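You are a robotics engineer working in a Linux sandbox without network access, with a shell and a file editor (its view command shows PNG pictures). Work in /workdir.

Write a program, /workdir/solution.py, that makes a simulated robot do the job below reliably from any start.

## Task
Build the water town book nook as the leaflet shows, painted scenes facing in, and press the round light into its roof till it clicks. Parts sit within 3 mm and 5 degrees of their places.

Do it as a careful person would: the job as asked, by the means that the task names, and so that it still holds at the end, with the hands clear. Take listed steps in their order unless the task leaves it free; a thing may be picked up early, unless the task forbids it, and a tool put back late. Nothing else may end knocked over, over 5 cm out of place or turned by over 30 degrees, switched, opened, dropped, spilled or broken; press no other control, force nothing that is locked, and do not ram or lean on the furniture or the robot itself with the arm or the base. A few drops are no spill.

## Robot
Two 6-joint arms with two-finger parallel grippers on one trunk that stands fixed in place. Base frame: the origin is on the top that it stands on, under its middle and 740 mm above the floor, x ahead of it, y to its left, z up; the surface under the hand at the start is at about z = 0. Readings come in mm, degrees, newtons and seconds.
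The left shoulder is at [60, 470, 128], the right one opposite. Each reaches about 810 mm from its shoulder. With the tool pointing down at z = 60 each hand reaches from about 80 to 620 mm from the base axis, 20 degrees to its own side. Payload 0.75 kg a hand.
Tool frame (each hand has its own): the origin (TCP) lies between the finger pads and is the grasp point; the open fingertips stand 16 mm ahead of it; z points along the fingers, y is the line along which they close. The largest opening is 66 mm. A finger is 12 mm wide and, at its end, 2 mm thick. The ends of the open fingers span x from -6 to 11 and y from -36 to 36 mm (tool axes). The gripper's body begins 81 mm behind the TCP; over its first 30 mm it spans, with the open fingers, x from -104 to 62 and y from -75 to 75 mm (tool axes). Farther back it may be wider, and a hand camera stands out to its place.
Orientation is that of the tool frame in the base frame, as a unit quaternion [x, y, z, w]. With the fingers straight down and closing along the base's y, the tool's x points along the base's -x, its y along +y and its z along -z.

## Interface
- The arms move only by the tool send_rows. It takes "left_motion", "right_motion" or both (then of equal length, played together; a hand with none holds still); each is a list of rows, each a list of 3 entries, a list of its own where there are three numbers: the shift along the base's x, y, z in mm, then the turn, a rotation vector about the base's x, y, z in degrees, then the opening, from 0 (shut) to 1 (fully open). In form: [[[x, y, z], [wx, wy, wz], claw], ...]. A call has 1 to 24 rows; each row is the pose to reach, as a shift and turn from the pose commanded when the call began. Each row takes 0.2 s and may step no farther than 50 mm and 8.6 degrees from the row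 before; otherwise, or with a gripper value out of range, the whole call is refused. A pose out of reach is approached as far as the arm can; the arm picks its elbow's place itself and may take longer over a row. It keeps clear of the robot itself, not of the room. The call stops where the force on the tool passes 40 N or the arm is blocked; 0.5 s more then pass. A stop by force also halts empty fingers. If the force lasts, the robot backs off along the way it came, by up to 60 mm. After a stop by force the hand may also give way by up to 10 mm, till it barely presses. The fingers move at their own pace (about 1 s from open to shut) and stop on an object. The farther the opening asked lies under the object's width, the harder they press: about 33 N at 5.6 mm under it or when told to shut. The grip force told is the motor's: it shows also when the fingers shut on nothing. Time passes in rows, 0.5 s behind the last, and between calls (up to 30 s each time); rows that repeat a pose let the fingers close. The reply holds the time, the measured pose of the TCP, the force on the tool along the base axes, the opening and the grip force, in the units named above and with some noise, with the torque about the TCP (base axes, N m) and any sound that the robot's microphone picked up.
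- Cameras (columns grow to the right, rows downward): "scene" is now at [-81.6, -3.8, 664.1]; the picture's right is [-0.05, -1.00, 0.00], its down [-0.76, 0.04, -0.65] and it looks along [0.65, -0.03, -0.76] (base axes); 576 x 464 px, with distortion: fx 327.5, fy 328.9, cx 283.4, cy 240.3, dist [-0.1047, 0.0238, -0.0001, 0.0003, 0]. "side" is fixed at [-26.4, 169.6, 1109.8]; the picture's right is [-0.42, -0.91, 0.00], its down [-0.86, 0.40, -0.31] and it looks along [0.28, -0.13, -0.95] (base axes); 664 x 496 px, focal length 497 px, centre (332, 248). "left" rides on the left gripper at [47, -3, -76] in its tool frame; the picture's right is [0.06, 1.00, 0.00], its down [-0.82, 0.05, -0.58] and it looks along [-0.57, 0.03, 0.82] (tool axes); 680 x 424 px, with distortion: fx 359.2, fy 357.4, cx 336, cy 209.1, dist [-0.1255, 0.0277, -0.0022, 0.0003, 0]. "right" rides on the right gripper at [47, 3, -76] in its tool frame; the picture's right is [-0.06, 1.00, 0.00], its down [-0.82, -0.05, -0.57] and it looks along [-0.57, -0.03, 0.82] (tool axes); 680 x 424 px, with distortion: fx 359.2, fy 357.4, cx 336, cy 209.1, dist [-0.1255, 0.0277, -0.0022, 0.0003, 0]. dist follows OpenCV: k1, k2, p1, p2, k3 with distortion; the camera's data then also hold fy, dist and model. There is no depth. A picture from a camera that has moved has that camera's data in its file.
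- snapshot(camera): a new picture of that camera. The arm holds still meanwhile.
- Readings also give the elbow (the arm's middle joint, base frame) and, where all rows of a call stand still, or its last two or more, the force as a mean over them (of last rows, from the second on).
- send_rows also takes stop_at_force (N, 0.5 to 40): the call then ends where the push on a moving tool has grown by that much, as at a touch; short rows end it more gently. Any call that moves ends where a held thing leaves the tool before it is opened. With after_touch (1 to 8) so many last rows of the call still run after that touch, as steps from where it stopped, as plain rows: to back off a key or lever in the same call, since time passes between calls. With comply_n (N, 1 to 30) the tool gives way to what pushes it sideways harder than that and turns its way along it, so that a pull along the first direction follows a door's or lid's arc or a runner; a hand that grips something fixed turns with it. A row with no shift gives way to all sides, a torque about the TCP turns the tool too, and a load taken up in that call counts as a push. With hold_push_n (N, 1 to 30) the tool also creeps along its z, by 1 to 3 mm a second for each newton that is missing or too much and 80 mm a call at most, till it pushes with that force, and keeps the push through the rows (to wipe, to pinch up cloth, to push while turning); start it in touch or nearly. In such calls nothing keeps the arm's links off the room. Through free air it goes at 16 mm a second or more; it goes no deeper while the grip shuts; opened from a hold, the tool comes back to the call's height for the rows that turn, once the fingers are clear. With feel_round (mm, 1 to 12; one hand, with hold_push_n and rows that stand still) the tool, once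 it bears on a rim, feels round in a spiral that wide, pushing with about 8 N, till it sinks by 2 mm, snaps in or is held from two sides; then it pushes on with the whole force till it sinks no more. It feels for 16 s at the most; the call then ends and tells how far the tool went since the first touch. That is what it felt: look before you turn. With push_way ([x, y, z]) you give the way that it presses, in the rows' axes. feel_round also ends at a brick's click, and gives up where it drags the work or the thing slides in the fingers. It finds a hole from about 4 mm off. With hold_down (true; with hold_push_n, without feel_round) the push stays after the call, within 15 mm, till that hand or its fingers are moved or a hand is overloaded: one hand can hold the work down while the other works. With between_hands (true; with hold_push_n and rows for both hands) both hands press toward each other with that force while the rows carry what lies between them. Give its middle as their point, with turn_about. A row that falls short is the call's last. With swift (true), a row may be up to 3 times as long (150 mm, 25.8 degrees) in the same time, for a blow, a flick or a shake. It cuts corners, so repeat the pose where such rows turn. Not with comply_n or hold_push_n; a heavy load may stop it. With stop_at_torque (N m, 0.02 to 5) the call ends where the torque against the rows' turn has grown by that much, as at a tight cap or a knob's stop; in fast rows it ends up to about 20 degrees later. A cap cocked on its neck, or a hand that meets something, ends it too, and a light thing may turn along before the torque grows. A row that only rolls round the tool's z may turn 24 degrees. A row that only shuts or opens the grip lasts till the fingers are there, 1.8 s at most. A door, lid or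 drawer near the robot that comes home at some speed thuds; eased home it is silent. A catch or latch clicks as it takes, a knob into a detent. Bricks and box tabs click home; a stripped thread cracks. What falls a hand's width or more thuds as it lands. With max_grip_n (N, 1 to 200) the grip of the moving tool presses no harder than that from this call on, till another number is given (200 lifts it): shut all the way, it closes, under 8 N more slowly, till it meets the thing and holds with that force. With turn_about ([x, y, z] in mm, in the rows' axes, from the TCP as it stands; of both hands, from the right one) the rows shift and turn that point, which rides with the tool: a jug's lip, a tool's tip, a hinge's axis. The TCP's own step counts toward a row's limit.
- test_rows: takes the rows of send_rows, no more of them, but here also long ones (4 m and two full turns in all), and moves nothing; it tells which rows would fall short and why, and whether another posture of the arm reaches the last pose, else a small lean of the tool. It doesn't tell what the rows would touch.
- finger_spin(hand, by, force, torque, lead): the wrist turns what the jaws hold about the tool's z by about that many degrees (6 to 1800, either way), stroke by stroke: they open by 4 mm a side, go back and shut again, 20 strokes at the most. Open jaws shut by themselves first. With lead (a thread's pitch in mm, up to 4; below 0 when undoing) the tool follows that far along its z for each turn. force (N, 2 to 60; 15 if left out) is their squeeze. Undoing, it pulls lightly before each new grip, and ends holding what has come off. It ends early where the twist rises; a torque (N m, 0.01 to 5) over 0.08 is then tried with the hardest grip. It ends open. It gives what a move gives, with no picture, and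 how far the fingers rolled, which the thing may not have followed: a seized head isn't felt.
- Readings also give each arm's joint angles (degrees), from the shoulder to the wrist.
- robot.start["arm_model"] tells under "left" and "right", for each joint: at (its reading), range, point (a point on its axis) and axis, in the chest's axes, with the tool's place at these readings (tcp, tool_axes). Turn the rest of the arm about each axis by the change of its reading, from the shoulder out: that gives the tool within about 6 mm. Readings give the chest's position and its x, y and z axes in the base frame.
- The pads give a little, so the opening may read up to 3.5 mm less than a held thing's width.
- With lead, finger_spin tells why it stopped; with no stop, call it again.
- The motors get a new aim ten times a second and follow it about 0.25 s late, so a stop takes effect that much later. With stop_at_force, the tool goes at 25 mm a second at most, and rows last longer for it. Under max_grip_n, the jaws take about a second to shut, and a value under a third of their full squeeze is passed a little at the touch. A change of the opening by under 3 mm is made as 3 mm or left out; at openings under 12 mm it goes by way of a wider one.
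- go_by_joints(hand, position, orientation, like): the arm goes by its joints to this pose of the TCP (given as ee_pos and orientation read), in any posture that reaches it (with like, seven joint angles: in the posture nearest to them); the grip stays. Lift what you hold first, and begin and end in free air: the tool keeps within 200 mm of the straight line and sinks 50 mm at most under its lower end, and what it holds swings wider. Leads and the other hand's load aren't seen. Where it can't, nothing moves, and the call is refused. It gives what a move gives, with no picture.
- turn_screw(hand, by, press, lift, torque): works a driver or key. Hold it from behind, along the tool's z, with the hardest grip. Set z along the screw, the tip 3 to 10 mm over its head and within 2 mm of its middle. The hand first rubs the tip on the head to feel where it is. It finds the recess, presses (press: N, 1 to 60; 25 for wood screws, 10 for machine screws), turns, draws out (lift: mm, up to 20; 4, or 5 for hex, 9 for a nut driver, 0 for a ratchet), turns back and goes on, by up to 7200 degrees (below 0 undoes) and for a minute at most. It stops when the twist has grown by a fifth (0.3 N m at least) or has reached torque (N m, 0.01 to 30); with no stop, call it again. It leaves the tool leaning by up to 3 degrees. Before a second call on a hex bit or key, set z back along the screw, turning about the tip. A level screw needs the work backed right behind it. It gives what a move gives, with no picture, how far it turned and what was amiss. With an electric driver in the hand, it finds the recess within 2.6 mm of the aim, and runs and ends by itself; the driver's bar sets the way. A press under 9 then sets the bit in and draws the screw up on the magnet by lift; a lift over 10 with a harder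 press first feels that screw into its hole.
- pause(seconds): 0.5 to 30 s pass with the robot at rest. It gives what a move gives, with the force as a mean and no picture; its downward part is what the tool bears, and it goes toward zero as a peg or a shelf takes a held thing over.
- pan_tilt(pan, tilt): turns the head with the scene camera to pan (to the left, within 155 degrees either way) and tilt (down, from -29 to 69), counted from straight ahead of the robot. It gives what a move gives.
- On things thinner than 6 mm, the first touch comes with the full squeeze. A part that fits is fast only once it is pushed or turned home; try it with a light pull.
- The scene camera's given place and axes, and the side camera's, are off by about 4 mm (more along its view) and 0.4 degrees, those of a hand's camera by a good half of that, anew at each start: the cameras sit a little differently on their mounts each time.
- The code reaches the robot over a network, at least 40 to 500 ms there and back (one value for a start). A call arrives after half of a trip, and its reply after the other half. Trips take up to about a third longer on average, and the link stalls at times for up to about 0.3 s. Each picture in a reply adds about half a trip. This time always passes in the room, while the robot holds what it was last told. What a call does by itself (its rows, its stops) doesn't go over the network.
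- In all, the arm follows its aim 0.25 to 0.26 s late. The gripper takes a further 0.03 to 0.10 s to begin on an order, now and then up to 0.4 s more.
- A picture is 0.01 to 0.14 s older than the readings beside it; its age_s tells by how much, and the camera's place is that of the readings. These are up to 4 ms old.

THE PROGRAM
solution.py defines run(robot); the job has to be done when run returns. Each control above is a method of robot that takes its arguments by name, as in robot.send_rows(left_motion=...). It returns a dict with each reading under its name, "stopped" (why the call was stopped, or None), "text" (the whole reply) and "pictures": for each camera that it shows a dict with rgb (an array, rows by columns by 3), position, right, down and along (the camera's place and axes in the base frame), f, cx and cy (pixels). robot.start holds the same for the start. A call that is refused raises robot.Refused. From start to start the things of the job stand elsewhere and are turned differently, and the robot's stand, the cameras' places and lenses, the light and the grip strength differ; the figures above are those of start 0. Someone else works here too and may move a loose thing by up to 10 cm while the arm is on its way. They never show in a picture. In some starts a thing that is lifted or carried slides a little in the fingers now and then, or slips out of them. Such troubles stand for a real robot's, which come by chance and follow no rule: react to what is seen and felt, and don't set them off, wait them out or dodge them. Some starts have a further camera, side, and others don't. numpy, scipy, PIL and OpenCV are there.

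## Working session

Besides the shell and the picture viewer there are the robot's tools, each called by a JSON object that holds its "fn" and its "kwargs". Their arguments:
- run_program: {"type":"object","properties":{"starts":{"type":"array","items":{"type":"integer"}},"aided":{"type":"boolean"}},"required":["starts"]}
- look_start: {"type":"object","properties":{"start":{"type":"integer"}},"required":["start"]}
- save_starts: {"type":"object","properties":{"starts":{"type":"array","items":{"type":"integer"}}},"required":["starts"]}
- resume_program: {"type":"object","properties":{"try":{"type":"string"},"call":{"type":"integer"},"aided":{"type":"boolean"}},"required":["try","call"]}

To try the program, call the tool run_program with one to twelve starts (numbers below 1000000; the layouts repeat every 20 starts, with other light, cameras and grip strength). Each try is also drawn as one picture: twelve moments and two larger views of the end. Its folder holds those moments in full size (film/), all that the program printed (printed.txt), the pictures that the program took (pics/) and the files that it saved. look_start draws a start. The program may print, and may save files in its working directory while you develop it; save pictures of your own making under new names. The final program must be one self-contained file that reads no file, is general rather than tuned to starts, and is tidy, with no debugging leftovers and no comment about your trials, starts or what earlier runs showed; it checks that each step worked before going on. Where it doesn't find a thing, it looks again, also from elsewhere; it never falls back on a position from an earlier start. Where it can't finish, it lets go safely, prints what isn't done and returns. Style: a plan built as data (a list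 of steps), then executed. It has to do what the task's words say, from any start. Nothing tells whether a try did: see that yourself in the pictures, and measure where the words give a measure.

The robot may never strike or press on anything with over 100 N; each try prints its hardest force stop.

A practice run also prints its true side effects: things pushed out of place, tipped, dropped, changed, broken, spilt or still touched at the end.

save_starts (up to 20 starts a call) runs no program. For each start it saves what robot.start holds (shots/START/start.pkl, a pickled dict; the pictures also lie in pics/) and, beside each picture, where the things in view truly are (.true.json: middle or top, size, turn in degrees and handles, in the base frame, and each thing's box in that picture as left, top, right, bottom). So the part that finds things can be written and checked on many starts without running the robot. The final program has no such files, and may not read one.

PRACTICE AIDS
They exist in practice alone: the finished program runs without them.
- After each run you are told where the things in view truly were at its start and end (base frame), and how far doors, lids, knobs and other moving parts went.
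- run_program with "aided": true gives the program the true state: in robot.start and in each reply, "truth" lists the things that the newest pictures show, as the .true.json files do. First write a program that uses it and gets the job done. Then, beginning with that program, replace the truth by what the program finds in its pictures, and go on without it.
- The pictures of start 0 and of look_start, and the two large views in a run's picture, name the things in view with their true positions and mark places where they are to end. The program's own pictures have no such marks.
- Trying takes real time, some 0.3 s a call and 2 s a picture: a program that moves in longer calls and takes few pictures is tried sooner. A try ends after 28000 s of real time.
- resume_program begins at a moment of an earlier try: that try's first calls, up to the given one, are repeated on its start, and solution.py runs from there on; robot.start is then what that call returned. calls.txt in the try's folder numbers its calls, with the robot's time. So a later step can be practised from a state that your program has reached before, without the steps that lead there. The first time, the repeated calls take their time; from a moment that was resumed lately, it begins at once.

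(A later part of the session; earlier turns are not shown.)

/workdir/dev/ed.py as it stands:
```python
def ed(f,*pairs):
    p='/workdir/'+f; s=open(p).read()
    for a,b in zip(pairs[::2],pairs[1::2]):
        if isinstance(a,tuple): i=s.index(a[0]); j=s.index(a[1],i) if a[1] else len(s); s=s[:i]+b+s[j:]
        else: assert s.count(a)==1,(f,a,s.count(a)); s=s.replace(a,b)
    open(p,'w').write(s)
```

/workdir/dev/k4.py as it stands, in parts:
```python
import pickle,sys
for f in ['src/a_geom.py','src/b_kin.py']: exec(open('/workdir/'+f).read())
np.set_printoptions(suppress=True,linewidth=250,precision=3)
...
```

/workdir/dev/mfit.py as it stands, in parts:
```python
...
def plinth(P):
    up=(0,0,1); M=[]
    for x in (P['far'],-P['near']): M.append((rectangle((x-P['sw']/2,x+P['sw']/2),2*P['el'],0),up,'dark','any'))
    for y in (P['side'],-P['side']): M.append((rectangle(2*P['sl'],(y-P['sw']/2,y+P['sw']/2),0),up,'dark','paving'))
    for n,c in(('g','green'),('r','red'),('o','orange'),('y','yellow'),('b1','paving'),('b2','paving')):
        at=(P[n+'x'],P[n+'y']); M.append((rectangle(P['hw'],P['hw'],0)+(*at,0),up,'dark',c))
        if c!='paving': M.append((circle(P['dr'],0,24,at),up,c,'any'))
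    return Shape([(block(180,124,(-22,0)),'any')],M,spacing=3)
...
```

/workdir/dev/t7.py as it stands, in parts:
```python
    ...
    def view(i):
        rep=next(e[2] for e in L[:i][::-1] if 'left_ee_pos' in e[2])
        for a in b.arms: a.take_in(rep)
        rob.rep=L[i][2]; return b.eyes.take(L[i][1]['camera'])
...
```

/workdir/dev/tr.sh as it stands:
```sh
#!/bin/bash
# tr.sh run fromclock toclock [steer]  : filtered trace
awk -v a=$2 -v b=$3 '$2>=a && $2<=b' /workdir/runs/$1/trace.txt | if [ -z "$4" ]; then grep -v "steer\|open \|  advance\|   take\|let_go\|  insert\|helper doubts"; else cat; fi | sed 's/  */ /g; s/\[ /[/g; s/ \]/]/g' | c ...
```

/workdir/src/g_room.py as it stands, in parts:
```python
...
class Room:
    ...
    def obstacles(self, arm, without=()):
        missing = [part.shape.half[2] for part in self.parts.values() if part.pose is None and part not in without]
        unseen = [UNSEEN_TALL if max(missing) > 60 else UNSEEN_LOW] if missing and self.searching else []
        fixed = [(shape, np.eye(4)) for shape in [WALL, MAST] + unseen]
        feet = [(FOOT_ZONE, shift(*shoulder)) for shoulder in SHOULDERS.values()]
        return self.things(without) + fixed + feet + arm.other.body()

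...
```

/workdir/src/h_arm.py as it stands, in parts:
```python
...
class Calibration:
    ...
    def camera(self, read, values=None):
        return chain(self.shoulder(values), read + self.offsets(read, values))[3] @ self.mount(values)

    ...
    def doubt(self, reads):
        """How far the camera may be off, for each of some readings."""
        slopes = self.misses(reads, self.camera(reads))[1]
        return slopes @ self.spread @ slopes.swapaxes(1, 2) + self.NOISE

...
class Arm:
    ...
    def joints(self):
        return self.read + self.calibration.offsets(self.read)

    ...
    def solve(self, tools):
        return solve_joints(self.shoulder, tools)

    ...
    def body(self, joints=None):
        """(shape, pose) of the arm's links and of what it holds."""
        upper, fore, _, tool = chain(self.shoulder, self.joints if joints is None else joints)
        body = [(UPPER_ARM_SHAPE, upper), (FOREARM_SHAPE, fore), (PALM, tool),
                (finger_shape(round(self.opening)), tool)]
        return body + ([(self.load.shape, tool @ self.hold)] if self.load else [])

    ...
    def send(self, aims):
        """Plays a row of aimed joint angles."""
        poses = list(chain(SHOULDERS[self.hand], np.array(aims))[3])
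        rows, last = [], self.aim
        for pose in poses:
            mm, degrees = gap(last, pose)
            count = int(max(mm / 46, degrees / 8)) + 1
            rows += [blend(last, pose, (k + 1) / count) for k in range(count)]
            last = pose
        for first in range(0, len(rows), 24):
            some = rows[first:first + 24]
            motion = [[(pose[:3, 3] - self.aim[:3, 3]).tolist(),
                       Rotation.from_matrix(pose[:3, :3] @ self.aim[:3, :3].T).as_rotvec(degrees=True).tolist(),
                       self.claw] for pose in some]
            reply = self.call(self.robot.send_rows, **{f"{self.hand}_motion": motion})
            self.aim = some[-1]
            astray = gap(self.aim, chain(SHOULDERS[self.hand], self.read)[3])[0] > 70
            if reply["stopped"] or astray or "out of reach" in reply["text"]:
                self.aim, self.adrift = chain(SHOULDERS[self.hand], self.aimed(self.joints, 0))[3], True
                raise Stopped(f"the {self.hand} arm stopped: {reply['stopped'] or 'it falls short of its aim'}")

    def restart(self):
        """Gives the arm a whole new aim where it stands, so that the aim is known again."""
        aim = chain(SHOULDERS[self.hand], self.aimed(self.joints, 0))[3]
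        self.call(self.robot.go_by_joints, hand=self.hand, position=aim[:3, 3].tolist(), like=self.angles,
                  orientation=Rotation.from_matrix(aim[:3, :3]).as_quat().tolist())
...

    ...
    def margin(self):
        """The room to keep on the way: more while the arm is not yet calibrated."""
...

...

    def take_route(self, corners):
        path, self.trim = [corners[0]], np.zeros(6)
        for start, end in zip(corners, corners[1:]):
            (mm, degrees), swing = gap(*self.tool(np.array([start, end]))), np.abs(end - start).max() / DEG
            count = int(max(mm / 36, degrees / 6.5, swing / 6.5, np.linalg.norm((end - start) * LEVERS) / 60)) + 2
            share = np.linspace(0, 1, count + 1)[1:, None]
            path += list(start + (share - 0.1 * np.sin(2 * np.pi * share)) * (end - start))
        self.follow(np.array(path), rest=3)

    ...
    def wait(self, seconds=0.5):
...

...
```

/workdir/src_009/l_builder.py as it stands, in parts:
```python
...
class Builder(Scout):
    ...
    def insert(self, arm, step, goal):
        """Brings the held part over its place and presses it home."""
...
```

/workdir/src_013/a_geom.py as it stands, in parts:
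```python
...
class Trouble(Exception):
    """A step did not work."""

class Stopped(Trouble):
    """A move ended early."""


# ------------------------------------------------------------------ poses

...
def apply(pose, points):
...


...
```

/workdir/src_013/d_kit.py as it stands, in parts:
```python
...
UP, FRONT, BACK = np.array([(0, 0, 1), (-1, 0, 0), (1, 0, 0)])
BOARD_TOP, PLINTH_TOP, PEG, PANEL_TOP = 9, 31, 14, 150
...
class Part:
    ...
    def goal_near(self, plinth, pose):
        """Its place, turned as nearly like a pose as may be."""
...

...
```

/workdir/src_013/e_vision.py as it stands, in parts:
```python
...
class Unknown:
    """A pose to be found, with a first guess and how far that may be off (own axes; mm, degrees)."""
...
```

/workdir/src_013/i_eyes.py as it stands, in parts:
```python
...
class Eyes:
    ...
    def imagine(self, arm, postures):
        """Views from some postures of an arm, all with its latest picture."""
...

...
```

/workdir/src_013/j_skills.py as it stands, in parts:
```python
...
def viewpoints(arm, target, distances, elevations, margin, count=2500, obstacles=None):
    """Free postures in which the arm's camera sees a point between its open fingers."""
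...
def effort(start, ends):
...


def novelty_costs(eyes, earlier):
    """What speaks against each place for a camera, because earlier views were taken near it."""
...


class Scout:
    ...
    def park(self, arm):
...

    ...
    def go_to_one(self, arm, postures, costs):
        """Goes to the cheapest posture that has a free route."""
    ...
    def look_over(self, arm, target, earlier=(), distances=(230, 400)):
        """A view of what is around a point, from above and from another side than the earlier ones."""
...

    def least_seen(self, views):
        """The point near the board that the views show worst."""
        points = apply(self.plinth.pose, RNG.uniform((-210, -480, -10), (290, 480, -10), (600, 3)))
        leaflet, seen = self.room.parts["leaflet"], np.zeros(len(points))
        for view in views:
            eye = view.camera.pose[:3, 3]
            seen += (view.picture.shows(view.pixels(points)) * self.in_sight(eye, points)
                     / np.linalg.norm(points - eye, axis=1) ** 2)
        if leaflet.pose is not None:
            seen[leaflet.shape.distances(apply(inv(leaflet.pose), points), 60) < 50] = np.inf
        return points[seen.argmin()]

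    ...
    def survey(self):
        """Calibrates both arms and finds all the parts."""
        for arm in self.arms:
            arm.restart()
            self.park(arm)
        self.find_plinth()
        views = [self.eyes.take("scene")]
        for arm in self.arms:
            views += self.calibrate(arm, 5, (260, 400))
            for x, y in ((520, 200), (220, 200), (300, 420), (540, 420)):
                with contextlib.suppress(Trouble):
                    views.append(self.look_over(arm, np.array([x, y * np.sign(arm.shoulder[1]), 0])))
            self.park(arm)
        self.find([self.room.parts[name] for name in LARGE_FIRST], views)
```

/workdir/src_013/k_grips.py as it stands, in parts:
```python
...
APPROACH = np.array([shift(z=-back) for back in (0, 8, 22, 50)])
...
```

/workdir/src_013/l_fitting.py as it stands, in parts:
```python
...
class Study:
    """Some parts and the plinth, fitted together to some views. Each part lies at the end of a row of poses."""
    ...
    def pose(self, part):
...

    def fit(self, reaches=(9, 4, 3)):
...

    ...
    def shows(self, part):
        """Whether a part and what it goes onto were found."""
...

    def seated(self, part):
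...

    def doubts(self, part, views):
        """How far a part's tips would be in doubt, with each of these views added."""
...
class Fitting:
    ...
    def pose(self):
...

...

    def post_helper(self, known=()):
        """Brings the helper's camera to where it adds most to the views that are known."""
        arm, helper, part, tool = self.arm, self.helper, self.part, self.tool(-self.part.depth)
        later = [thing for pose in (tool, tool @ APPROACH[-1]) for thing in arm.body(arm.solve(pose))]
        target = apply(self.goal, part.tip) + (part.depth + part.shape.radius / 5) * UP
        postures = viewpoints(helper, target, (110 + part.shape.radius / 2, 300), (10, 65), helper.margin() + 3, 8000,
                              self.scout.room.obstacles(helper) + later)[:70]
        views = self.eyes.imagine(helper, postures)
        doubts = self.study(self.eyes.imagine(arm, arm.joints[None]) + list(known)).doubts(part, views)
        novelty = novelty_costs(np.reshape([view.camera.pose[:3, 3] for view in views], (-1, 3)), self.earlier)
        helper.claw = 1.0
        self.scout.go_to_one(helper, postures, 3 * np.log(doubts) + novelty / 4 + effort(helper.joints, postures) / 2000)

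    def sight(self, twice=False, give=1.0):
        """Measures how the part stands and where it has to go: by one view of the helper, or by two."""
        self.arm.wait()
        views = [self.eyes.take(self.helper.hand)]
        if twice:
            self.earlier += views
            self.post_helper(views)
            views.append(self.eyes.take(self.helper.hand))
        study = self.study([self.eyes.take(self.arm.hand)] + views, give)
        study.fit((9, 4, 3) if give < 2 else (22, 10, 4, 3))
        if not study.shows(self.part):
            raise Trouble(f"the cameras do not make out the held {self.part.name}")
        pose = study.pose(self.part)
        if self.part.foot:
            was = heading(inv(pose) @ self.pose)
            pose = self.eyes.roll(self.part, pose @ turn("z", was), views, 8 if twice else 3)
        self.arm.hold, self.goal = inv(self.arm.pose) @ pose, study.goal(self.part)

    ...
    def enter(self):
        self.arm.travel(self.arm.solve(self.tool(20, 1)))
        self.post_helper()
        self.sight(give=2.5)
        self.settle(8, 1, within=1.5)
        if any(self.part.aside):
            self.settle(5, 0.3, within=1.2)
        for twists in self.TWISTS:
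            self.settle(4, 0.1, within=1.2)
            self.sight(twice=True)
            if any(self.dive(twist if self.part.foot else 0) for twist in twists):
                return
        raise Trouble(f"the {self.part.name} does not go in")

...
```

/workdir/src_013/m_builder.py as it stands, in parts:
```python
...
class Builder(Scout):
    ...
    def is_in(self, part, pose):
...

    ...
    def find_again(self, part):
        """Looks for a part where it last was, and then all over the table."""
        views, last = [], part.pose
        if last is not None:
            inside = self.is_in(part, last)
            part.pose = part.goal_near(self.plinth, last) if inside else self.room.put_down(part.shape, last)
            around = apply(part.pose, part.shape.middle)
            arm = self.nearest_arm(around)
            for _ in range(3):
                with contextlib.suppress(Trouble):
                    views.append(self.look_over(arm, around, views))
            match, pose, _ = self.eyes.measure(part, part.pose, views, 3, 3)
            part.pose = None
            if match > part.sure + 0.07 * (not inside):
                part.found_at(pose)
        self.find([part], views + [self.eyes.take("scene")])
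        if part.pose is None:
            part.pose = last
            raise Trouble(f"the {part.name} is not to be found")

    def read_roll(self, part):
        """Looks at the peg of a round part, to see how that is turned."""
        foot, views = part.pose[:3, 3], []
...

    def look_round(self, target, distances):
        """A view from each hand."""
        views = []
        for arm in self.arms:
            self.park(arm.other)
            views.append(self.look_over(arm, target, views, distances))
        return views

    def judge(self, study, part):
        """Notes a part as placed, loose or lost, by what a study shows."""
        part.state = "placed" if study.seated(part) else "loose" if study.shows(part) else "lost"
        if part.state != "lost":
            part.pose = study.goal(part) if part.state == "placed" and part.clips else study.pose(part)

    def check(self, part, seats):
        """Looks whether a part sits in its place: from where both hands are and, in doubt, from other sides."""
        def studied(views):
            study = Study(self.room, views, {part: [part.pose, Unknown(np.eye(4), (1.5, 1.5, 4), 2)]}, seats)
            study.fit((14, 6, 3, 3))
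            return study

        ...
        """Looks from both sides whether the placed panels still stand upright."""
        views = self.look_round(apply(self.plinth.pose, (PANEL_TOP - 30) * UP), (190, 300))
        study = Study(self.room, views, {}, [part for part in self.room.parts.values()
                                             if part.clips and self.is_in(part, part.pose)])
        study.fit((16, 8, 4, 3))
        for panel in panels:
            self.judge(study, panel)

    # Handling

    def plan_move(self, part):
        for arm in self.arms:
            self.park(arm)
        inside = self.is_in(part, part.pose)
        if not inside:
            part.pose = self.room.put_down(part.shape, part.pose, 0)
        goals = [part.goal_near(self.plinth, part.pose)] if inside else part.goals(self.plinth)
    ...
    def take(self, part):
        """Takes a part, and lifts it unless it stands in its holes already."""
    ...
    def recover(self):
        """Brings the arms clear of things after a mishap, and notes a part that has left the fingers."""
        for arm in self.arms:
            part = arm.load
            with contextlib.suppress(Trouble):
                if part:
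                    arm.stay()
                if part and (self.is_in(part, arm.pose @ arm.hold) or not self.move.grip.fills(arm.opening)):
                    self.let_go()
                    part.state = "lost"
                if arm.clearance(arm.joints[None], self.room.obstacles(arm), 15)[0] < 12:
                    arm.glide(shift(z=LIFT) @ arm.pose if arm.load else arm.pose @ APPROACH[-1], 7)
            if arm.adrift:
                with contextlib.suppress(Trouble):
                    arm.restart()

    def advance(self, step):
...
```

View /workdir/v/a.png

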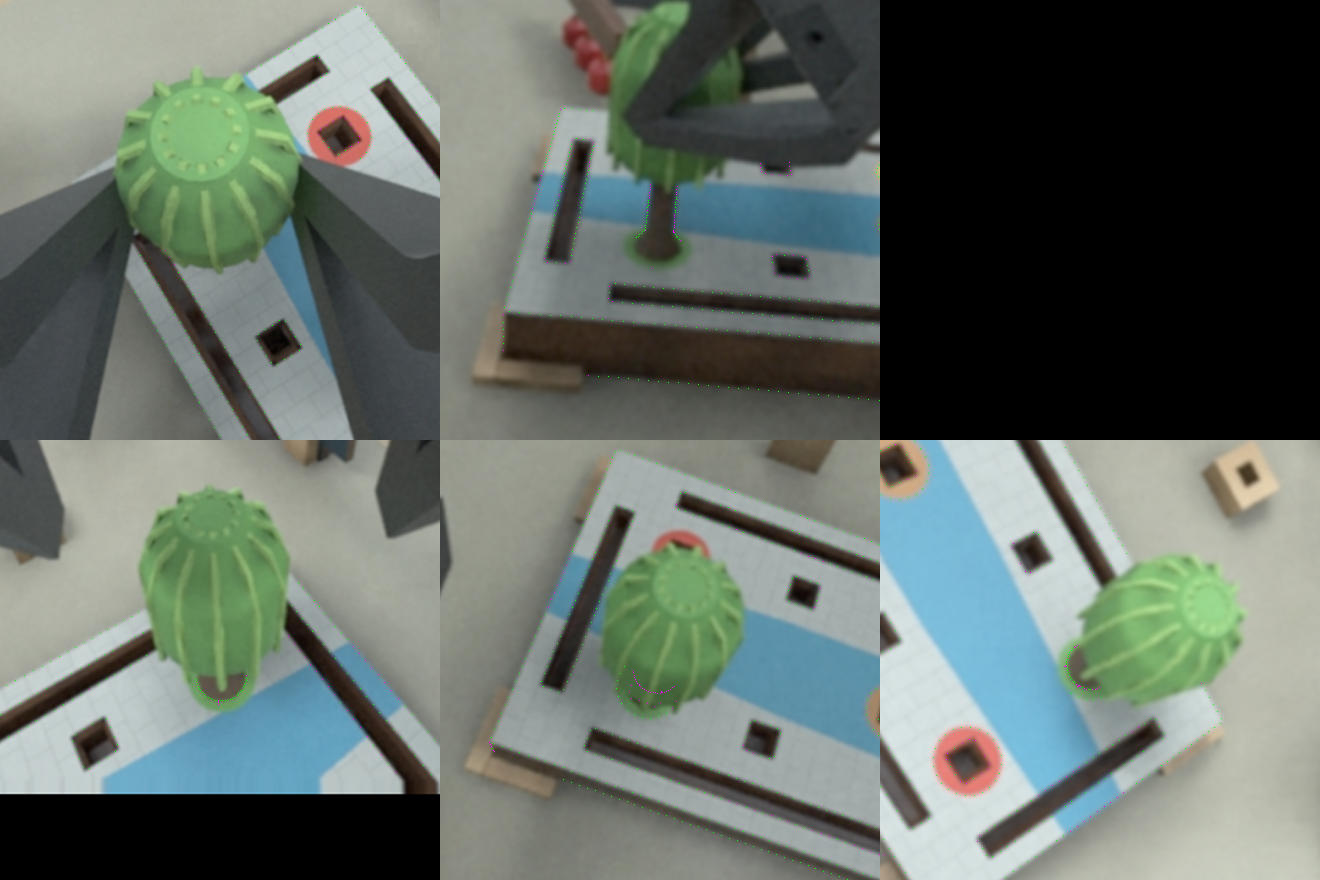

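```bash
cd /workdir && export OMP_NUM_THREADS=1 OPENBLAS_NUM_THREADS=1 && bash dev/tr.sh 013_start204 1218 1380 | cut -c1-190; echo; bash dev/tr.sh 013_start216 690 790| cut -c1-190; echo; grep -n "move roof" runs/013_start211/trace.txt; bash dev/tr.sh 013_start211 1700 2130 | cut -c1-190
```

```text
 501 1218.8 move gate left cost 2.4 lean 10 final
 503 1224.0 locate o59 0.89 [1.1 -1.5 -1.1] [-0. 0. -0.1]
 506 1228.3 locate o60 0.94 [4.3 0.1 0.6] [-0.1 -1.4 0.]
 517 1263.6 helper az -147 el 47 d 222
 520 1265.1 study o61 [0.79 0.34] tip [-12.7 -1.5 36.4] [-0.2 0.7 -0.8] ERR [-1.7 -0.3 1.4] -1 slip [1.1 -0.1 -1.8] [0.6 0. -0.] cam [1.2, 1.0]
 520 1265.1 TROUBLE in run the cameras do not make out the held gate
 520 1265.1 recover
 525 1281.6 helper az -126 el 60 d 244
 528 1283.1 study o62 [0.89 0.71] tip [-10.8 -0.4 36.8] [-0.2 0.4 -0.3] ERR [-0.3 -0.1 0.8] -0 slip [1. -0. -1.7] [0.6 0. -0.1] cam [0.9, 0.9]
 536 1305.8 helper az -129 el 20 d 201
 538 1305.8 study o63 [0.84 0.71] tip [-0.8 -1.2 19.1] [-0.3 -0.3 -0.1] ERR [-1.3 0.2 0.1] -0 slip [-0.4 -0.7 0.6] [0.3 -0. 0.] cam [0.4, 1.5, 1.3]
 542 1314.3 bear 6 moved [-1.1 3.1 -6.2] [0.6 0.2 -0.] F [1.1 -3. 2.3] w 4.1
 545 1319.7 bear 7 moved [0.2 -0.3 -0.3] [-0.1 -0.1 0.] F [2.5 -4.9 13.1] w 4.1
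 548 1321.2 study o64 [0.83 0.68] tip [-0.5 -1.4 0.3] [-0.1 -0. 0.2] ERR [-0.5 -0.2 0.3] 0 slip [-0.6 -0.4 -0.1] [0.2 -0.8 -0.1] cam [0.8, 1.3]
 548 1321.2 DIVE gate 0 True q3 86
 552 1329.6 bear 0 moved [0. 0. 0.1] [0. -0. -0.] F [-0.6 0.7 -1.1] w 4.1
 554 1334.6 check
 557 1336.0 study o65 [0.83 0.72] tip [-0.6 -1.1 0.2] [-0.2 0.2 0.] ERR [-0.3 -0.7 0.2] 0 slip [-0.5 -0.2 -0.5] [-0.2 0.3 -0.] cam [0.8, 1.1]
 557 1336.0 CHECK gate placed [-0.6 -1.1 0.2] [-0.2 0.2 0.]
 557 1336.0 inspect
 565 1362.7 study o66 [0.84 0.86] tip [0.4 0. -0.] [0. 0. 0.] ERR [0. 0. 0.] 0 slip cam [0.6, 0.5] lean [-0.6, -0.3, 0.1, -0.2]
 565 1362.7 CHECK green wall placed [0. -0.3 0.] [-0.1 -0.1 0.1]
 565 1362.7 CHECK red wall placed [0.1 -0.1 0.] [0. 0. -0.]
 567 1372.1 move beam right cost 3.8 lean 30 final
 569 1376.5 locate o67 0.47 [0. 0. 0.] [0. 0. 0.]
 569 1376.5 TROUBLE in locate the beam is not where it was
 569 1376.5 recover
 569 1376.5 find_again

 294 698.5 helper az -114 el 22 d 213
 297 699.6 study o34 [0.54 0.78] tip [0.4 0.3 32.7] [-0.8 -0. 0.5] ERR [-0.6 -0.4 -0.8] 0 slip [0.2 0.8 -1.5] [-0.9 0.2 -0.4] cam [0.8, 0.6]
 303 710.4 helper az -139 el 31 d 308
 305 710.4 study o35 [0.44 0.8] tip [0.1 0.2 17.2] [0.7 1.3 -0.] ERR [-0.4 -0. -0.3] -0 slip [-0.3 0.2 -0.4] [0.5 -0.5 -0.1] cam [0.9, 0.8, 0.5]
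 307 713.8 bear 6 moved [-0.8 0.9 -4.] [0.1 0.1 -0.1] F [2.3 -4.6 4.1] w 16.8
 310 718.0 bear 7 moved [-0.4 -0. -0.7] [-0. 0. -0.1] F [2. -3.9 12.5] w 16.8
 313 719.1 study o36 [0.32 0.69] tip [-0.4 -0.2 -1.2] [1. 0.3 -0.6] ERR [-0.3 0.5 -1.7] -1 slip [-1.6 0. 1.5] [-0.3 1.3 0.5] cam [1.1, 1.1]
 313 719.1 TROUBLE in dive the cameras do not make out the held boat
 313 719.1 recover
 316 725.6 find_again
 325 740.3 found 4 views; missing []
 327 750.4 move boat left cost 2.2 lean 0 final
 330 760.6 locate o37 0.55 [0.3 0.3 -0.5] [0.3 -0. -0.3]
 333 763.4 locate o38 0.56 [-0. 0.1 0.] [0.3 0. 0.1]
 339 772.9 bear 0 moved [-0.3 -0. 0.1] [-0. 0.1 -0.] F [-1. 2.6 0.6] w 16.9
 341 777.1 check
 344 778.2 study o39 [0.55 0.73] tip [-0.4 -0.5 -1.4] [-0.4 -0. -0.2] ERR [-0.4 -0.3 -1.9] -0 slip [-0.5 0.5 0.1] [-0.2 0.1 0.1] cam [0.5, 0.0]
 344 778.2 CHECK boat placed [0.4 0.5 -1.4] [0.4 0. -0.2]
 346 788.6 move lamp left cost 2.1 lean 0 final

566: 907 1830.9 move roof right cost 3.7 lean 10 final
580: 927 1888.8 move roof right cost 3.6 lean 10 final
601: 956 1951.5 move roof right cost 3.6 lean 10 final
628: 991 2036.1 move roof right cost 3.6 lean 10 final
 851 1714.3 helper az 57 el 22 d 232
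 853 1714.3 study o90 [0.66 0.82] tip [-0. 0.7 14.1] [-0.6 0.1 -0.3] ERR [-0. 1.1 0.] -0 slip [0.4 0.3 -0.1] [-0.1 0.1 0.] cam [0.5, 1.2, 1.7] lean [0.4, -0.6]
 855 1718.0 bear 6 moved [-1.3 -2.5 -9.3] [-1.4 0.9 0.1] F [-2.3 -3.9 -1.] w 6.6
 858 1722.4 bear 7 moved [0.3 -0.7 -1.2] [-0.2 0.1 -0.1] F [4.5 5.7 13.1] w 6.6
 861 1723.5 study o91 [0.69 0.75] tip [-1.1 -1.4 -0.7] [-0.3 0. 0.] ERR [-0.1 0.3 -0.7] 0 slip [0.1 -0.2 0.] [-0.3 -0. 0.] cam [0.6, 1.0] lean [1.8, 0.2]
 861 1723.5 DIVE beam 0 True q3 69
 862 1725.9 bear 0 moved [0.1 0.7 0.5] [0.1 0.1 -0.1] F [2.3 4.5 1.9] w 6.6
 864 1730.2 check
 867 1731.3 study o92 [0.73 0.77] tip [-0.5 -0.3 -0.6] [-0.4 0. 0.] ERR [0.4 0.3 -0.6] 0 slip [0.4 0.1 -0.5] [-0.2 -0.1 0.2] cam [0.9, 0.7] lean [1.1, -0.1]
 867 1731.3 CHECK beam placed [-0.5 -0.5 -0.6] [-0.4 0. 0.]
 867 1731.3 inspect
 875 1758.2 study o93 [0.83 0.86] tip [-4. -0.3 0.1] [0. 0. 0.] ERR [0. 0. 0.] 0 slip cam [1.7, 0.5] lean [7.7, 0.0, -0.2, 0.4]
 875 1758.2 CHECK sky loose [0.1 0.2 0.] [-0.1 2.7 0.1]
 875 1758.2 CHECK green wall placed [0.1 0.1 -0.2] [0. -0. 0.]
 875 1758.2 CHECK red wall placed [0. 0. 0.] [-0.1 -0.1 0.1]
 875 1758.2 CHECK gate placed [0. 0.2 0.] [-0.1 0.1 0.1]
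 876 1763.5 move sky right cost 1.9 lean 20 final
 879 1770.2 locate o94 0.88 [-3.4 0.8 0.9] [-0. 1. -0.]
 882 1773.3 locate o95 0.93 [-1.9 -1.8 -1.8] [-0.3 0.7 -0.1]
 890 1786.3 bear 0 moved [-0.4 -0.1 0.2] [-0. 0.2 0.] F [-6.8 -6.4 -4.] w 3.9
 892 1790.5 check
 895 1791.7 study o96 [0.88 0.61] tip [-5.2 -0.9 1.1] [-0.6 1.6 0.1] ERR [-2.9 0.9 1.] 0 slip [-1.6 -0. 1.7] [-0.2 0. 0.] cam [0.0, 0.5]
 905 1823.5 study o97 [0.91 0.71] tip [-0.9 -0.4 -0.4] [-0.4 0.4 0.2] ERR [-0.4 1.2 -0.4] 0 slip [2.8 0.5 0.4] [-0.1 -1.2 0.1] cam [1.4, 1.0]
 905 1823.5 CHECK sky placed [-0.9 -0.4 -0.4] [-0.4 0.4 0.2]
 907 1830.9 move roof right cost 3.7 lean 10 final
 909 1836.6 locate o98 0.12 [0. 0. 0.] [0. 0. 0.]
 909 1836.6 TROUBLE in locate the roof is not where it was
 909 1836.6 recover
 909 1836.6 find_again
 917 1852.1 found 4 views; missing []
 917 1852.1 inspect
 926 1883.0 study o99 [0.94 0.88] tip [-0.2 -0.7 0.] [0. 0. 0.] ERR [0. 0. 0.] 0 slip cam [1.7, 0.6] lean [0.1, 0.4, -0.6, 0.2]
 926 1883.0 CHECK sky placed [0. 0.1 -0.] [-0.1 0. 0.2]
 926 1883.0 CHECK green wall placed [0. -0. -0.2] [-0.1 0.2 0.]
 926 1883.0 CHECK red wall placed [0.1 -0.1 0.1] [0. -0.2 0.]
 926 1883.0 CHECK gate placed [0.1 0.4 0.] [-0.2 0.1 0.2]
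 927 1888.8 move roof right cost 3.6 lean 10 final
 929 1894.4 locate o100 0.9 [0.2 0.7 1.5] [-0.3 -0.1 0.1]
 932 1897.5 locate o101 0.93 [-0.1 -0. 0.2] [0. 0. 0.]
 936 1906.7 REPLY send_rows {'stopped': 'stopped in row 5 (right hand): the held thing left the tool; the commanded pose is now the measured one', 'stopped in row 5 (righ
 937 1906.7 TROUBLE in take the right arm stopped: stopped in row 5 (right hand): the held thing left the tool; the commanded pose is now the measured one
 937 1906.7 recover
 941 1913.5 find_again
 949 1929.1 found 4 views; missing []
 949 1929.1 inspect
 955 1947.4 study o102 [0.86 0.89] tip [-0.3 -0.5 -0.] [0. 0. 0.] ERR [0. 0. 0.] 0 slip cam [1.5, 0.7] lean [0.1, 0.3, -0.5, 0.5]
 955 1947.4 CHECK sky placed [0. 0.1 -0.] [-0.1 0. 0.1]
 955 1947.4 CHECK green wall placed [0.2 -0.1 -0.2] [0. 0.1 -0.]
 955 1947.4 CHECK red wall placed [0.2 -0.2 0.2] [-0. -0.2 -0.]
 955 1947.4 CHECK gate placed [0.2 0.2 0.] [-0.1 0.1 0.1]
 956 1951.5 move roof right cost 3.6 lean 10 final
 958 1956.4 locate o103 0.89 [0.2 1. 0.8] [-0.1 0. 0.]
 961 1959.5 locate o104 0.89 [0.2 0.1 0.] [0. -0.1 0.]
 970 1982.6 helper az 82 el 27 d 213
 973 1983.7 study o105 [0.93 0.29] tip [0.5 -0.5 30.4] [-0. -0.4 0.1] ERR [0.7 2. 0.3] 0 slip [0.4 -0.5 -0.3] [0.1 -0.1 -0.2] cam [1.4, 1.1] lean [0.4, 1.0, -0.7, 0.1]
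 973 1983.7 TROUBLE in run the cameras do not make out the held roof
 973 1983.7 recover
 974 1985.6 lay_down
 979 2001.7 bear 3 moved [0.4 0.1 -0.3] [0.1 -0.1 0.2] F [1.4 1.7 5.] w 49.1
 980 2003.6 bear 0 moved [-0.1 -0.1 0.] [-0.1 0.1 0.] F [-0.1 -0.2 -2.2] w 49.1
 982 2007.7 inspect
 989 2029.3 study o106 [0.93 0.87] tip [-0.3 -0.5 0.1] [0. 0. 0.] ERR [0. 0. 0.] 0 slip cam [1.8, 0.3] lean [0.2, 0.4, -0.6, 0.3]
 989 2029.3 CHECK sky placed [0. 0.1 -0.] [-0.1 0.1 0.1]
 989 2029.3 CHECK green wall placed [0. 0.2 -0.2] [-0. 0.1 -0.]
 989 2029.3 CHECK red wall placed [0.1 -0.1 0.1] [-0. -0.2 0.]
 989 2029.3 CHECK gate placed [-0. 0.2 -0.] [-0.1 0.1 0.1]
 991 2036.1 move roof right cost 3.6 lean 10 final
 993 2041.0 locate o107 0.88 [0.1 -0.6 0.3] [0.3 -0.5 0.1]
 996 2044.1 locate o108 0.89 [0.2 0. -0.1] [0. -0.1 -0.]
1005 2067.3 helper az 90 el 27 d 263
1008 2068.5 study o109 [0.9 0.56] tip [-1.4 0.2 29.8] [-0. 0.3 -0.2] ERR [0.7 1.7 0.8] -0 slip [0.2 0.9 -0.1] [-0.1 -0.2 0.4] cam [1.1, 1.0] lean [0.3, 0.9, -0.0, -0.2]
1013 2081.5 helper az 50 el 17 d 301
1015 2081.5 study o110 [0.92 0.92] tip [-0. -0.8 16.2] [-0.3 -0. -0.] ERR [0.7 1.6 -0.8] -0 slip [-0.8 0.8 0.2] [-0. -0. -0.] cam [1.5, 1.3, 1.3] lean [-0.1, 0.7, 0.0, -0
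1018 2086.5 bear 6 moved [-0.6 -2.2 -7.8] [-1.3 0.7 -0.1] F [-0.9 -1.7 2.8] w 49.1
1021 2090.8 bear 7 moved [-0.5 -0.2 -3.3] [-0.5 0.2 -0.1] F [1.7 3.2 8.8] w 49.1
1024 2092.0 study o111 [0.92 0.78] tip [-0.7 0.1 0.] [-0.3 0. 0.1] ERR [0.6 2.2 0.] 0 slip [-0.6 1.1 -1.1] [-0.1 -0.9 -0.1] cam [0.8, 1.3] lean [-1.6, -0.1, 0.0, 0.0]
1024 2092.0 DIVE roof 0 True q3 62
1025 2094.4 bear 0 moved [-0.5 -0.5 1.9] [-0.1 0.1 0.2] F [-5.5 -8.9 -5.3] w 49.1
1027 2098.5 check
1030 2099.7 study o112 [0.89 0.77] tip [-0.9 0.2 -0.2] [-0.3 -0. 0.1] ERR [0.1 1.4 -0.2] 0 slip [0. 0.6 -2.1] [-0. -0.1 -0.1] cam [1.1, 1.0] lean [-1.9, -0.1, 0.0, 0.0]
1030 2099.7 CHECK roof placed [-0.9 0.2 -0.2] [-0.3 -0. 0.1]
1033 2113.6 move light left cost 3.9 lean 20 final
1035 2119.6 locate o113 0.94 [-3.5 3.1 -2.] [0.6 -0.4 -0.8]
1038 2122.6 locate o114 0.95 [-0.3 -0.3 -0.2] [-0. 0.1 0.9]
```

```bash
cd /workdir && export OMP_NUM_THREADS=1 OPENBLAS_NUM_THREADS=1 && python dev/refit.py 013_start204:61 013_start211:105,109 013_start216:36 | head -5; bash dev/tr.sh 013_start204 1376 1440 | cut -c1-150; python - <<'E'
import cv2,numpy as np
a=cv2.imread('/workdir/v/a.png'); ims=[cv2.imread(f'/workdir/runs/013_start204/o0{k}.jpg') for k in (67,68,69)]
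row=np.hstack([cv2.resize(i,(440,440)) for i in ims]); cv2.imwrite('/workdir/v/b.png',row)
E
```

```text
013_start204 61 gate F [0.79 0.34] [-1.7 -0.2  1.4 -0.8] NOT SHOWN
013_start211 105 roof F [0.93 0.29] [0.7 2.  0.3 0.1] NOT SHOWN
013_start211 109 roof F [0.9  0.57] [ 0.7  1.7  0.8 -0.2] 
013_start216 36 boat S [0.33 0.69] [-0.3  0.4 -1.7 -0.8] NOT SHOWN
gate        1 match [0.79 0.34] min [0.79 0.34] rms [1.67 0.25 1.4  0.8 ]
 569 1376.5 locate o67 0.47 [0. 0. 0.] [0. 0. 0.]
 569 1376.5 TROUBLE in locate the beam is not where it was
 569 1376.5 recover
 569 1376.5 find_again
 577 1394.9 found 4 views; missing []
 577 1394.9 inspect
 583 1417.2 study o68 [0.91 0.88] tip [0.3 0. -0.] [0. 0. 0.] ERR [0. 0. 0.] 0 slip cam [0.3, 0.8] lean [-0.4, 0.0, -0.1, -0.3]
 583 1417.2 CHECK green wall placed [0. -0.2 0.] [-0. 0. 0.1]
 583 1417.2 CHECK red wall placed [0.1 -0. 0.] [0. -0.1 -0.]
 584 1423.8 move beam right cost 3.8 lean 30 final
 586 1428.6 locate o69 0.66 [-0.2 0.1 0.7] [0.1 0.3 0.]
 589 1432.8 locate o70 0.67 [-0.2 -0. -0.2] [0. 0. -0.]
```

View /workdir/v/a.png

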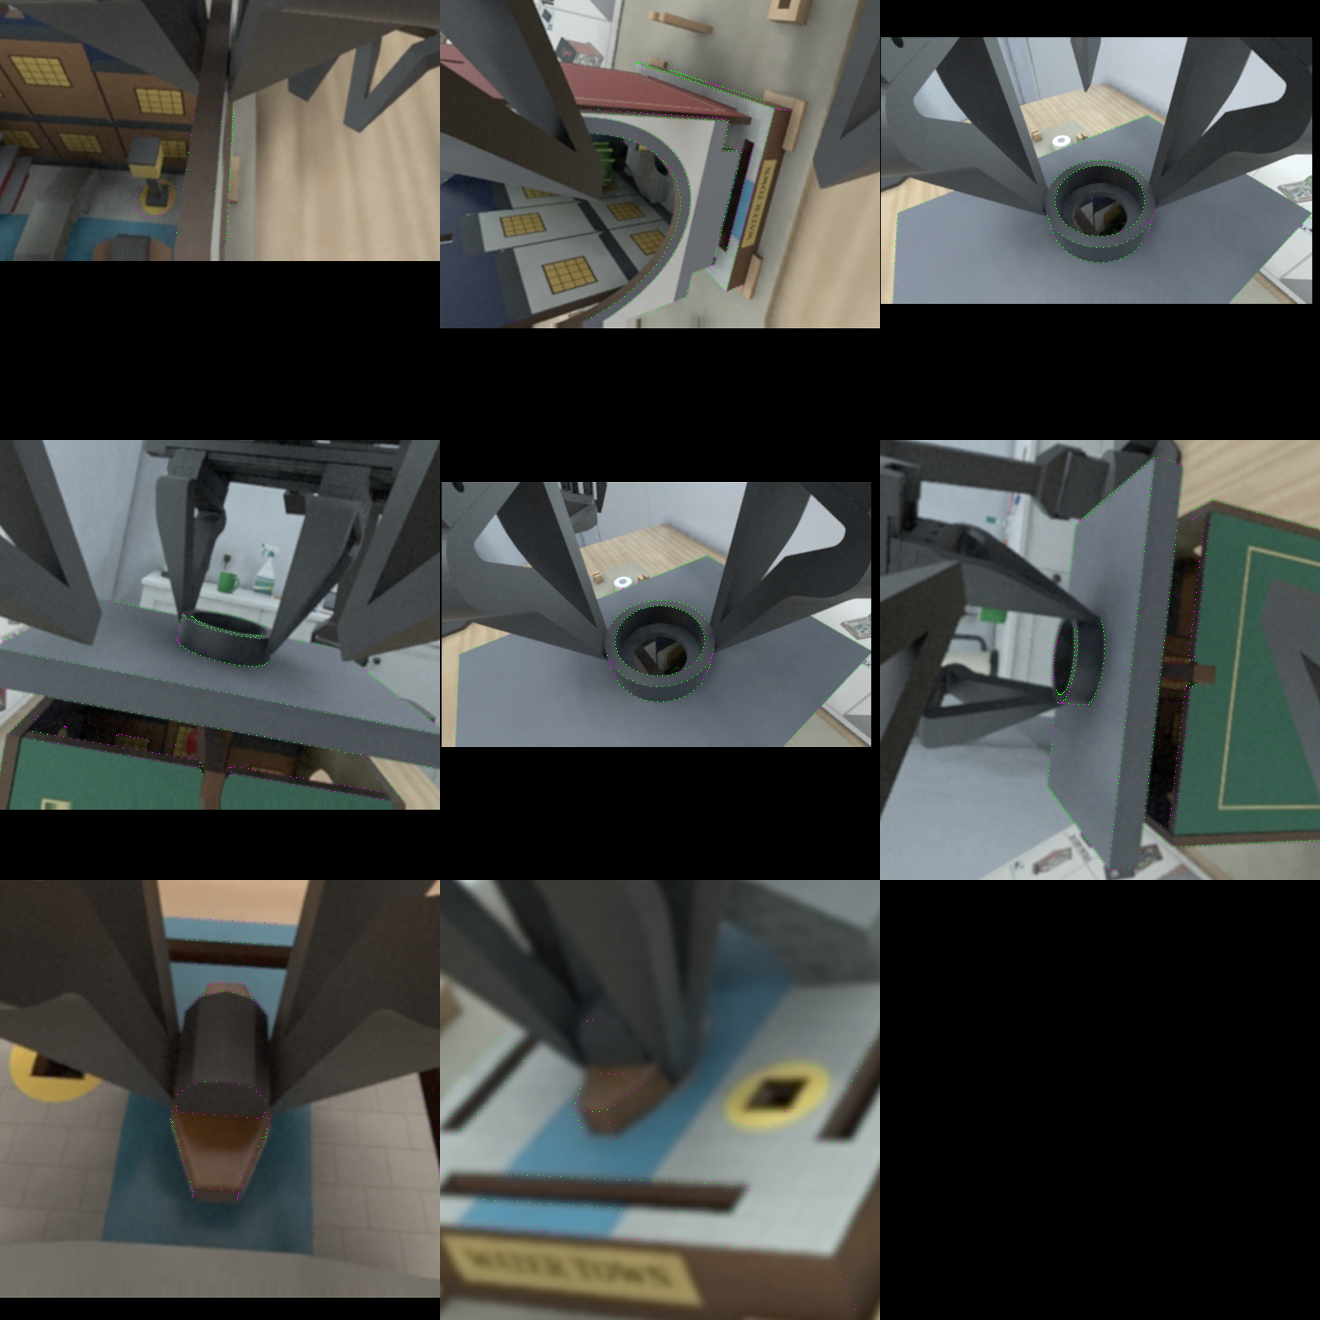

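View /workdir/v/b.png

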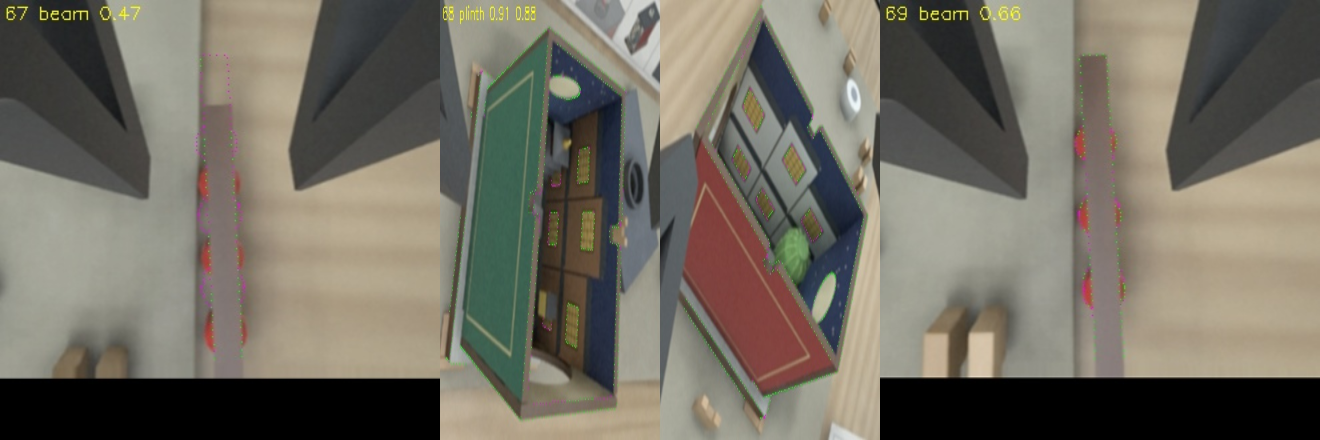

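```bash
cd /workdir && export OMP_NUM_THREADS=1 OPENBLAS_NUM_THREADS=1 && python - <<'E'
import sys; sys.path.insert(0,'dev')
from ed import ed
ed('src/j_skills.py','''    def least_seen(self, views):''','''    def post(self, arm, study, part, pose, earlier, later=()):
        """Brings a camera to where it adds most to the study of a part that is to stand at this pose."""
        target = apply(pose, part.tip) + (part.depth + part.shape.radius / 5) * UP
        postures = viewpoints(arm, target, (110 + part.shape.radius / 2, 300), (10, 65), arm.margin() + 3, 8000,
                              self.room.obstacles(arm) + list(later))[:70]
        views = self.eyes.imagine(arm, postures)
        novelty = novelty_costs(np.reshape([view.camera.pose[:3, 3] for view in views], (-1, 3)), earlier)
        arm.claw = 1.0
        self.go_to_one(arm, postures,
                       3 * np.log(study.doubts(part, views)) + novelty / 4 + effort(arm.joints, postures) / 2000)

    def least_seen(self, views):''')
ed('src/l_fitting.py',('    def post_helper(self','        pose = study.pose(self.part)'),'''    def post_helper(self, known=()):
        """Brings the helper's camera to a good place, out of the holding hand's way."""
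        arm, tool = self.arm, self.tool(-self.part.depth)
        later = [thing for pose in (tool, tool @ APPROACH[-1]) for thing in arm.body(arm.solve(pose))]
        study = self.study(self.eyes.imagine(arm, arm.joints[None]) + list(known))
        self.scout.post(self.helper, study, self.part, self.goal, self.earlier, later)

    def sight(self, count=1, give=1.0):
        """Measures how the part stands and where it has to go: by so many views of the helper, or more in doubt."""
        self.arm.wait()
        views = []
        for _ in range(3):
            if views:
                self.earlier.append(views[-1])
                self.post_helper(views)
            views.append(self.eyes.take(self.helper.hand))
            if len(views) >= count:
                study = self.study([self.eyes.take(self.arm.hand)] + views, give)
                study.fit((9, 4, 3) if give < 2 else (22, 10, 4, 3))
                if study.shows(self.part):
                    break
        else:
            raise Trouble(f"the cameras do not make out the held {self.part.name}")
''','8 if twice else 3','8 if count > 1 else 3','self.sight(twice=True)','self.sight(2)')
ed('src/m_builder.py',('    def look_round(self','    def judge('),'',
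('        def studied(views):','    # Handling'),'''        def study_of(views):
            return Study(self.room, views, {part: [part.pose, Unknown(np.eye(4), (1.5, 1.5, 4), 2)]}, seats)

        self.move.arm.wait()
        study, views = study_of([self.eyes.take(arm.hand) for arm in self.arms]), []
        study.fit((14, 6, 3, 3))
        if not study.seated(part):
            for arm in self.arms:
                self.park(arm.other)
                self.post(arm, study_of(views), part, part.pose, views)
                views.append(self.eyes.take(arm.hand))
            study = study_of(views)
            study.fit((14, 6, 3, 3))
        self.judge(study, part)

    def inspect(self, panels):
        """Looks from both sides whether the placed panels still stand upright."""
        views = []
        for arm in self.arms:
            self.park(arm.other)
            views.append(self.look_over(arm, apply(self.plinth.pose, (PANEL_TOP - 30) * UP), views, (190, 300)))
        study = Study(self.room, views, {}, [part for part in self.room.parts.values()
                                             if part.clips and self.is_in(part, part.pose)])
        study.fit((16, 8, 4, 3))
        for panel in panels:
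            self.judge(study, panel)

''','''            raise Trouble(f"the {part.name} is not to be found")
''','''            raise Trouble(f"the {part.name} is not to be found")
        if self.is_in(part, part.pose) and not part.clips:
            part.pose = part.goal_near(self.plinth, part.pose)
''')
E
cat dev/mock.py | cut -c1-250; grep -n "look_round" -r src dev/trace.py dev/mock.py
```

```text
# kinematic mock: no vision, perfect joints. usage: mock.py layouts...
exec(open('/workdir/dev/g1.py').read().split("if __name__")[0])
import traceback
class Mock:
    class Refused(Exception): pass
    def __init__(s,k):
        s.start=pickle.load(open(f'/workdir/shots/{k}/start.pkl','rb')); s.rep=dict(s.start,stopped=None); s.clock=0; s.calls=0; s.pics=0
        s.aim={h:reading(s.start,h) for h in HANDS}; s.log=[]; s.q={h:solve_joints(SHOULDERS[h],s.aim[h]) for h in HANDS}
    def put(s,h,aim):
        q=solve_joints(SHOULDERS[h],aim)
        if np.isnan(q).any(): print('OUT OF REACH',h); return
        w=weight_on_joints(q); c=q+DROOP*w; f=FRICTION+DRAG*abs(w); s.q[h]=np.clip(s.q[h],c-f,c+f)
        P=chain(SHOULDERS[h],s.q[h])[3]
        s.rep[h+'_ee_pos']=P[:3,3]; s.rep[h+'_orientation']=Rotation.from_matrix(P[:3,:3]).as_quat()
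    def send_rows(s,**kw):
        s.calls+=1
        for h in HANDS:
            if h+'_motion' in kw:
                rows=kw[h+'_motion']; A=s.aim[h]; s.clock+=.2*len(rows)+.8
                for d,w,c in rows: s.aim[h]=frame(Rotation.from_rotvec(w,degrees=True).as_matrix()@A[:3,:3],A[:3,3]+d); s.put(h,s.aim[h])
                s.rep[h+'_gripper_width']=max(66*c,s.width if c==0 else 0)
        return s.rep
    def go_by_joints(s,hand,position,orientation,like=None): s.aim[hand]=frame(Rotation.from_quat(orientation).as_matrix(),position); s.put(hand,s.aim[hand]); return s.rep
    def pause(s,seconds): s.clock+=seconds; return s.rep
    def pan_tilt(s,**k): return s.rep
    def snapshot(s,camera): s.pics+=1; return {'pictures':{camera:s.start['pictures'][camera]}}
def fit(sights,unknowns,reaches=0):
    for s in sights: s.match,s.length=.9,500
    return 1
Eyes.orient=lambda s,v: (setattr(v.camera,'spread',Calibration.NOISE),True)[1]
Eyes.balance=lambda s,v: None
_pm=Builder.plan_move
def pm(b,part):
    r=m=_pm(b,part); b.robot.width=m.grip.width; print(' %s:%s%d%s'%(part.name[:3],m.arm.hand[0],round(np.arccos(-m.tool[2,2])/DEG),'' if m.final else '>'),end='',flush=True); return r
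Builder.plan_move=pm
Eyes.roll=lambda s,part,pose,*a: pose
_ph=Fitting.post_helper
def ph(f,*a):
    _ph(f,*a); e=(f.helper.pose@f.helper.calibration.mount())[:3,3]-apply(f.goal,f.part.tip); print('(%.0f,%.0f)'%(np.arctan2(e[1],e[0])/DEG,np.arctan2(e[2],np.hypot(*e[:2]))/DEG),end='',flush=True)
Fitting.post_helper=ph
def bear(a,point,n):
    if a.load and n==6: a.glide(shift(z=-3)@a.pose)
    if not a.load and n>15: a.room.clicked=True
Arm.bear=bear
_g=Arm.glide
def gl(a,goal,*r,**k):
    try: _g(a,goal,*r,**k)
    except Trouble: print('\nGLIDE',traceback.extract_stack()[-2].name,(a.joints/DEG).round(),(a.solve(goal)/DEG).round()); raise
Arm.glide=gl
for k in map(int,sys.argv[1:]):
    W=world(k).room.parts; rob=Mock(k); b=Builder(rob); rob.b=b; t=time.time(); print(k,end='')
    Eyes.search=lambda s,part,views:(.9,W[part.name].pose if W[part.name].pose is not None else shift(355,397,3))
    try:
        b.survey()
        for step in PLAN:
            if not b.do(step,4):
                print(' !!FAILED',step.part); p=b.room.parts[step.part]; p.pose=p.goals(b.plinth)[0]; p.state='placed'
                for a in b.arms: a.load=None
        b.finish()
    except Exception: print(traceback.format_exc()[-900:])
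    print(' | clock',round(rob.clock),'calls',rob.calls,'pics',rob.pics,'cpu',round(time.time()-t))
```

```bash
cd /workdir && export OMP_NUM_THREADS=1 OPENBLAS_NUM_THREADS=1 && sed -n 40,100p src/a_geom.py && python - <<'E'
import sys; sys.path.insert(0,'dev')
from ed import ed
ed('src/a_geom.py','''class Stopped(Trouble):
    """A move ended early."""


''','')
ed('src/h_arm.py','raise Stopped(','raise Trouble(','''    def take_route(self, corners):
''','''    def take_route(self, corners):
        if self.adrift:
            with contextlib.suppress(Trouble):
                self.restart()
''')
ed('src/j_skills.py','''            arm.restart()
''','')
ed('src/m_builder.py','''            if arm.adrift:
                with contextlib.suppress(Trouble):
                    arm.restart()
''','')
E
python dev/names.py 2>&1 | tail; grep -n Stopped -r dev/*.py src | head
```

```text
def spin(axis, angle):
    """Rotation matrices about a coordinate axis, for one angle or an array of them (radians)."""
    i = "xyz".index(axis)
    j, k = (i + 1) % 3, (i + 2) % 3
    matrix = np.zeros(np.shape(angle) + (3, 3))
    matrix[..., i, i] = 1
    matrix[..., j, j] = matrix[..., k, k] = np.cos(angle)
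    matrix[..., k, j] = np.sin(angle)
    matrix[..., j, k] = -np.sin(angle)
    return matrix


def turn(axis, degrees):
    return frame(spin(axis, degrees * DEG))


def inv(pose):
    return frame(pose[:3, :3].T, -pose[:3, :3].T @ pose[:3, 3])


def apply(pose, points):
    return np.asarray(points) @ pose[:3, :3].T + pose[:3, 3]


def unit(vectors):
    return vectors / np.maximum(np.linalg.norm(vectors, axis=-1, keepdims=True), 1e-9)


def nudge(six):
    """The pose of a shift and a rotation vector."""
    return frame(cv2.Rodrigues(np.asarray(six[3:], float))[0], six[:3])


def as_six(pose):
    return np.r_[pose[:3, 3], Rotation.from_matrix(pose[:3, :3]).as_rotvec()]


def gap(a, b):
    """How far two poses lie apart, in mm and in degrees."""
    six = as_six(inv(a) @ b)
    return np.linalg.norm(six[:3]), np.linalg.norm(six[3:]) / DEG


def blend(a, b, share):
    return a @ nudge(share * as_six(inv(a) @ b))


def is_upright(pose):
    return pose[2, 2] > np.cos(4.5 * DEG)


def heading(pose):
    return np.arctan2(pose[1, 0] - pose[0, 1], pose[0, 0] + pose[1, 1]) / DEG
```

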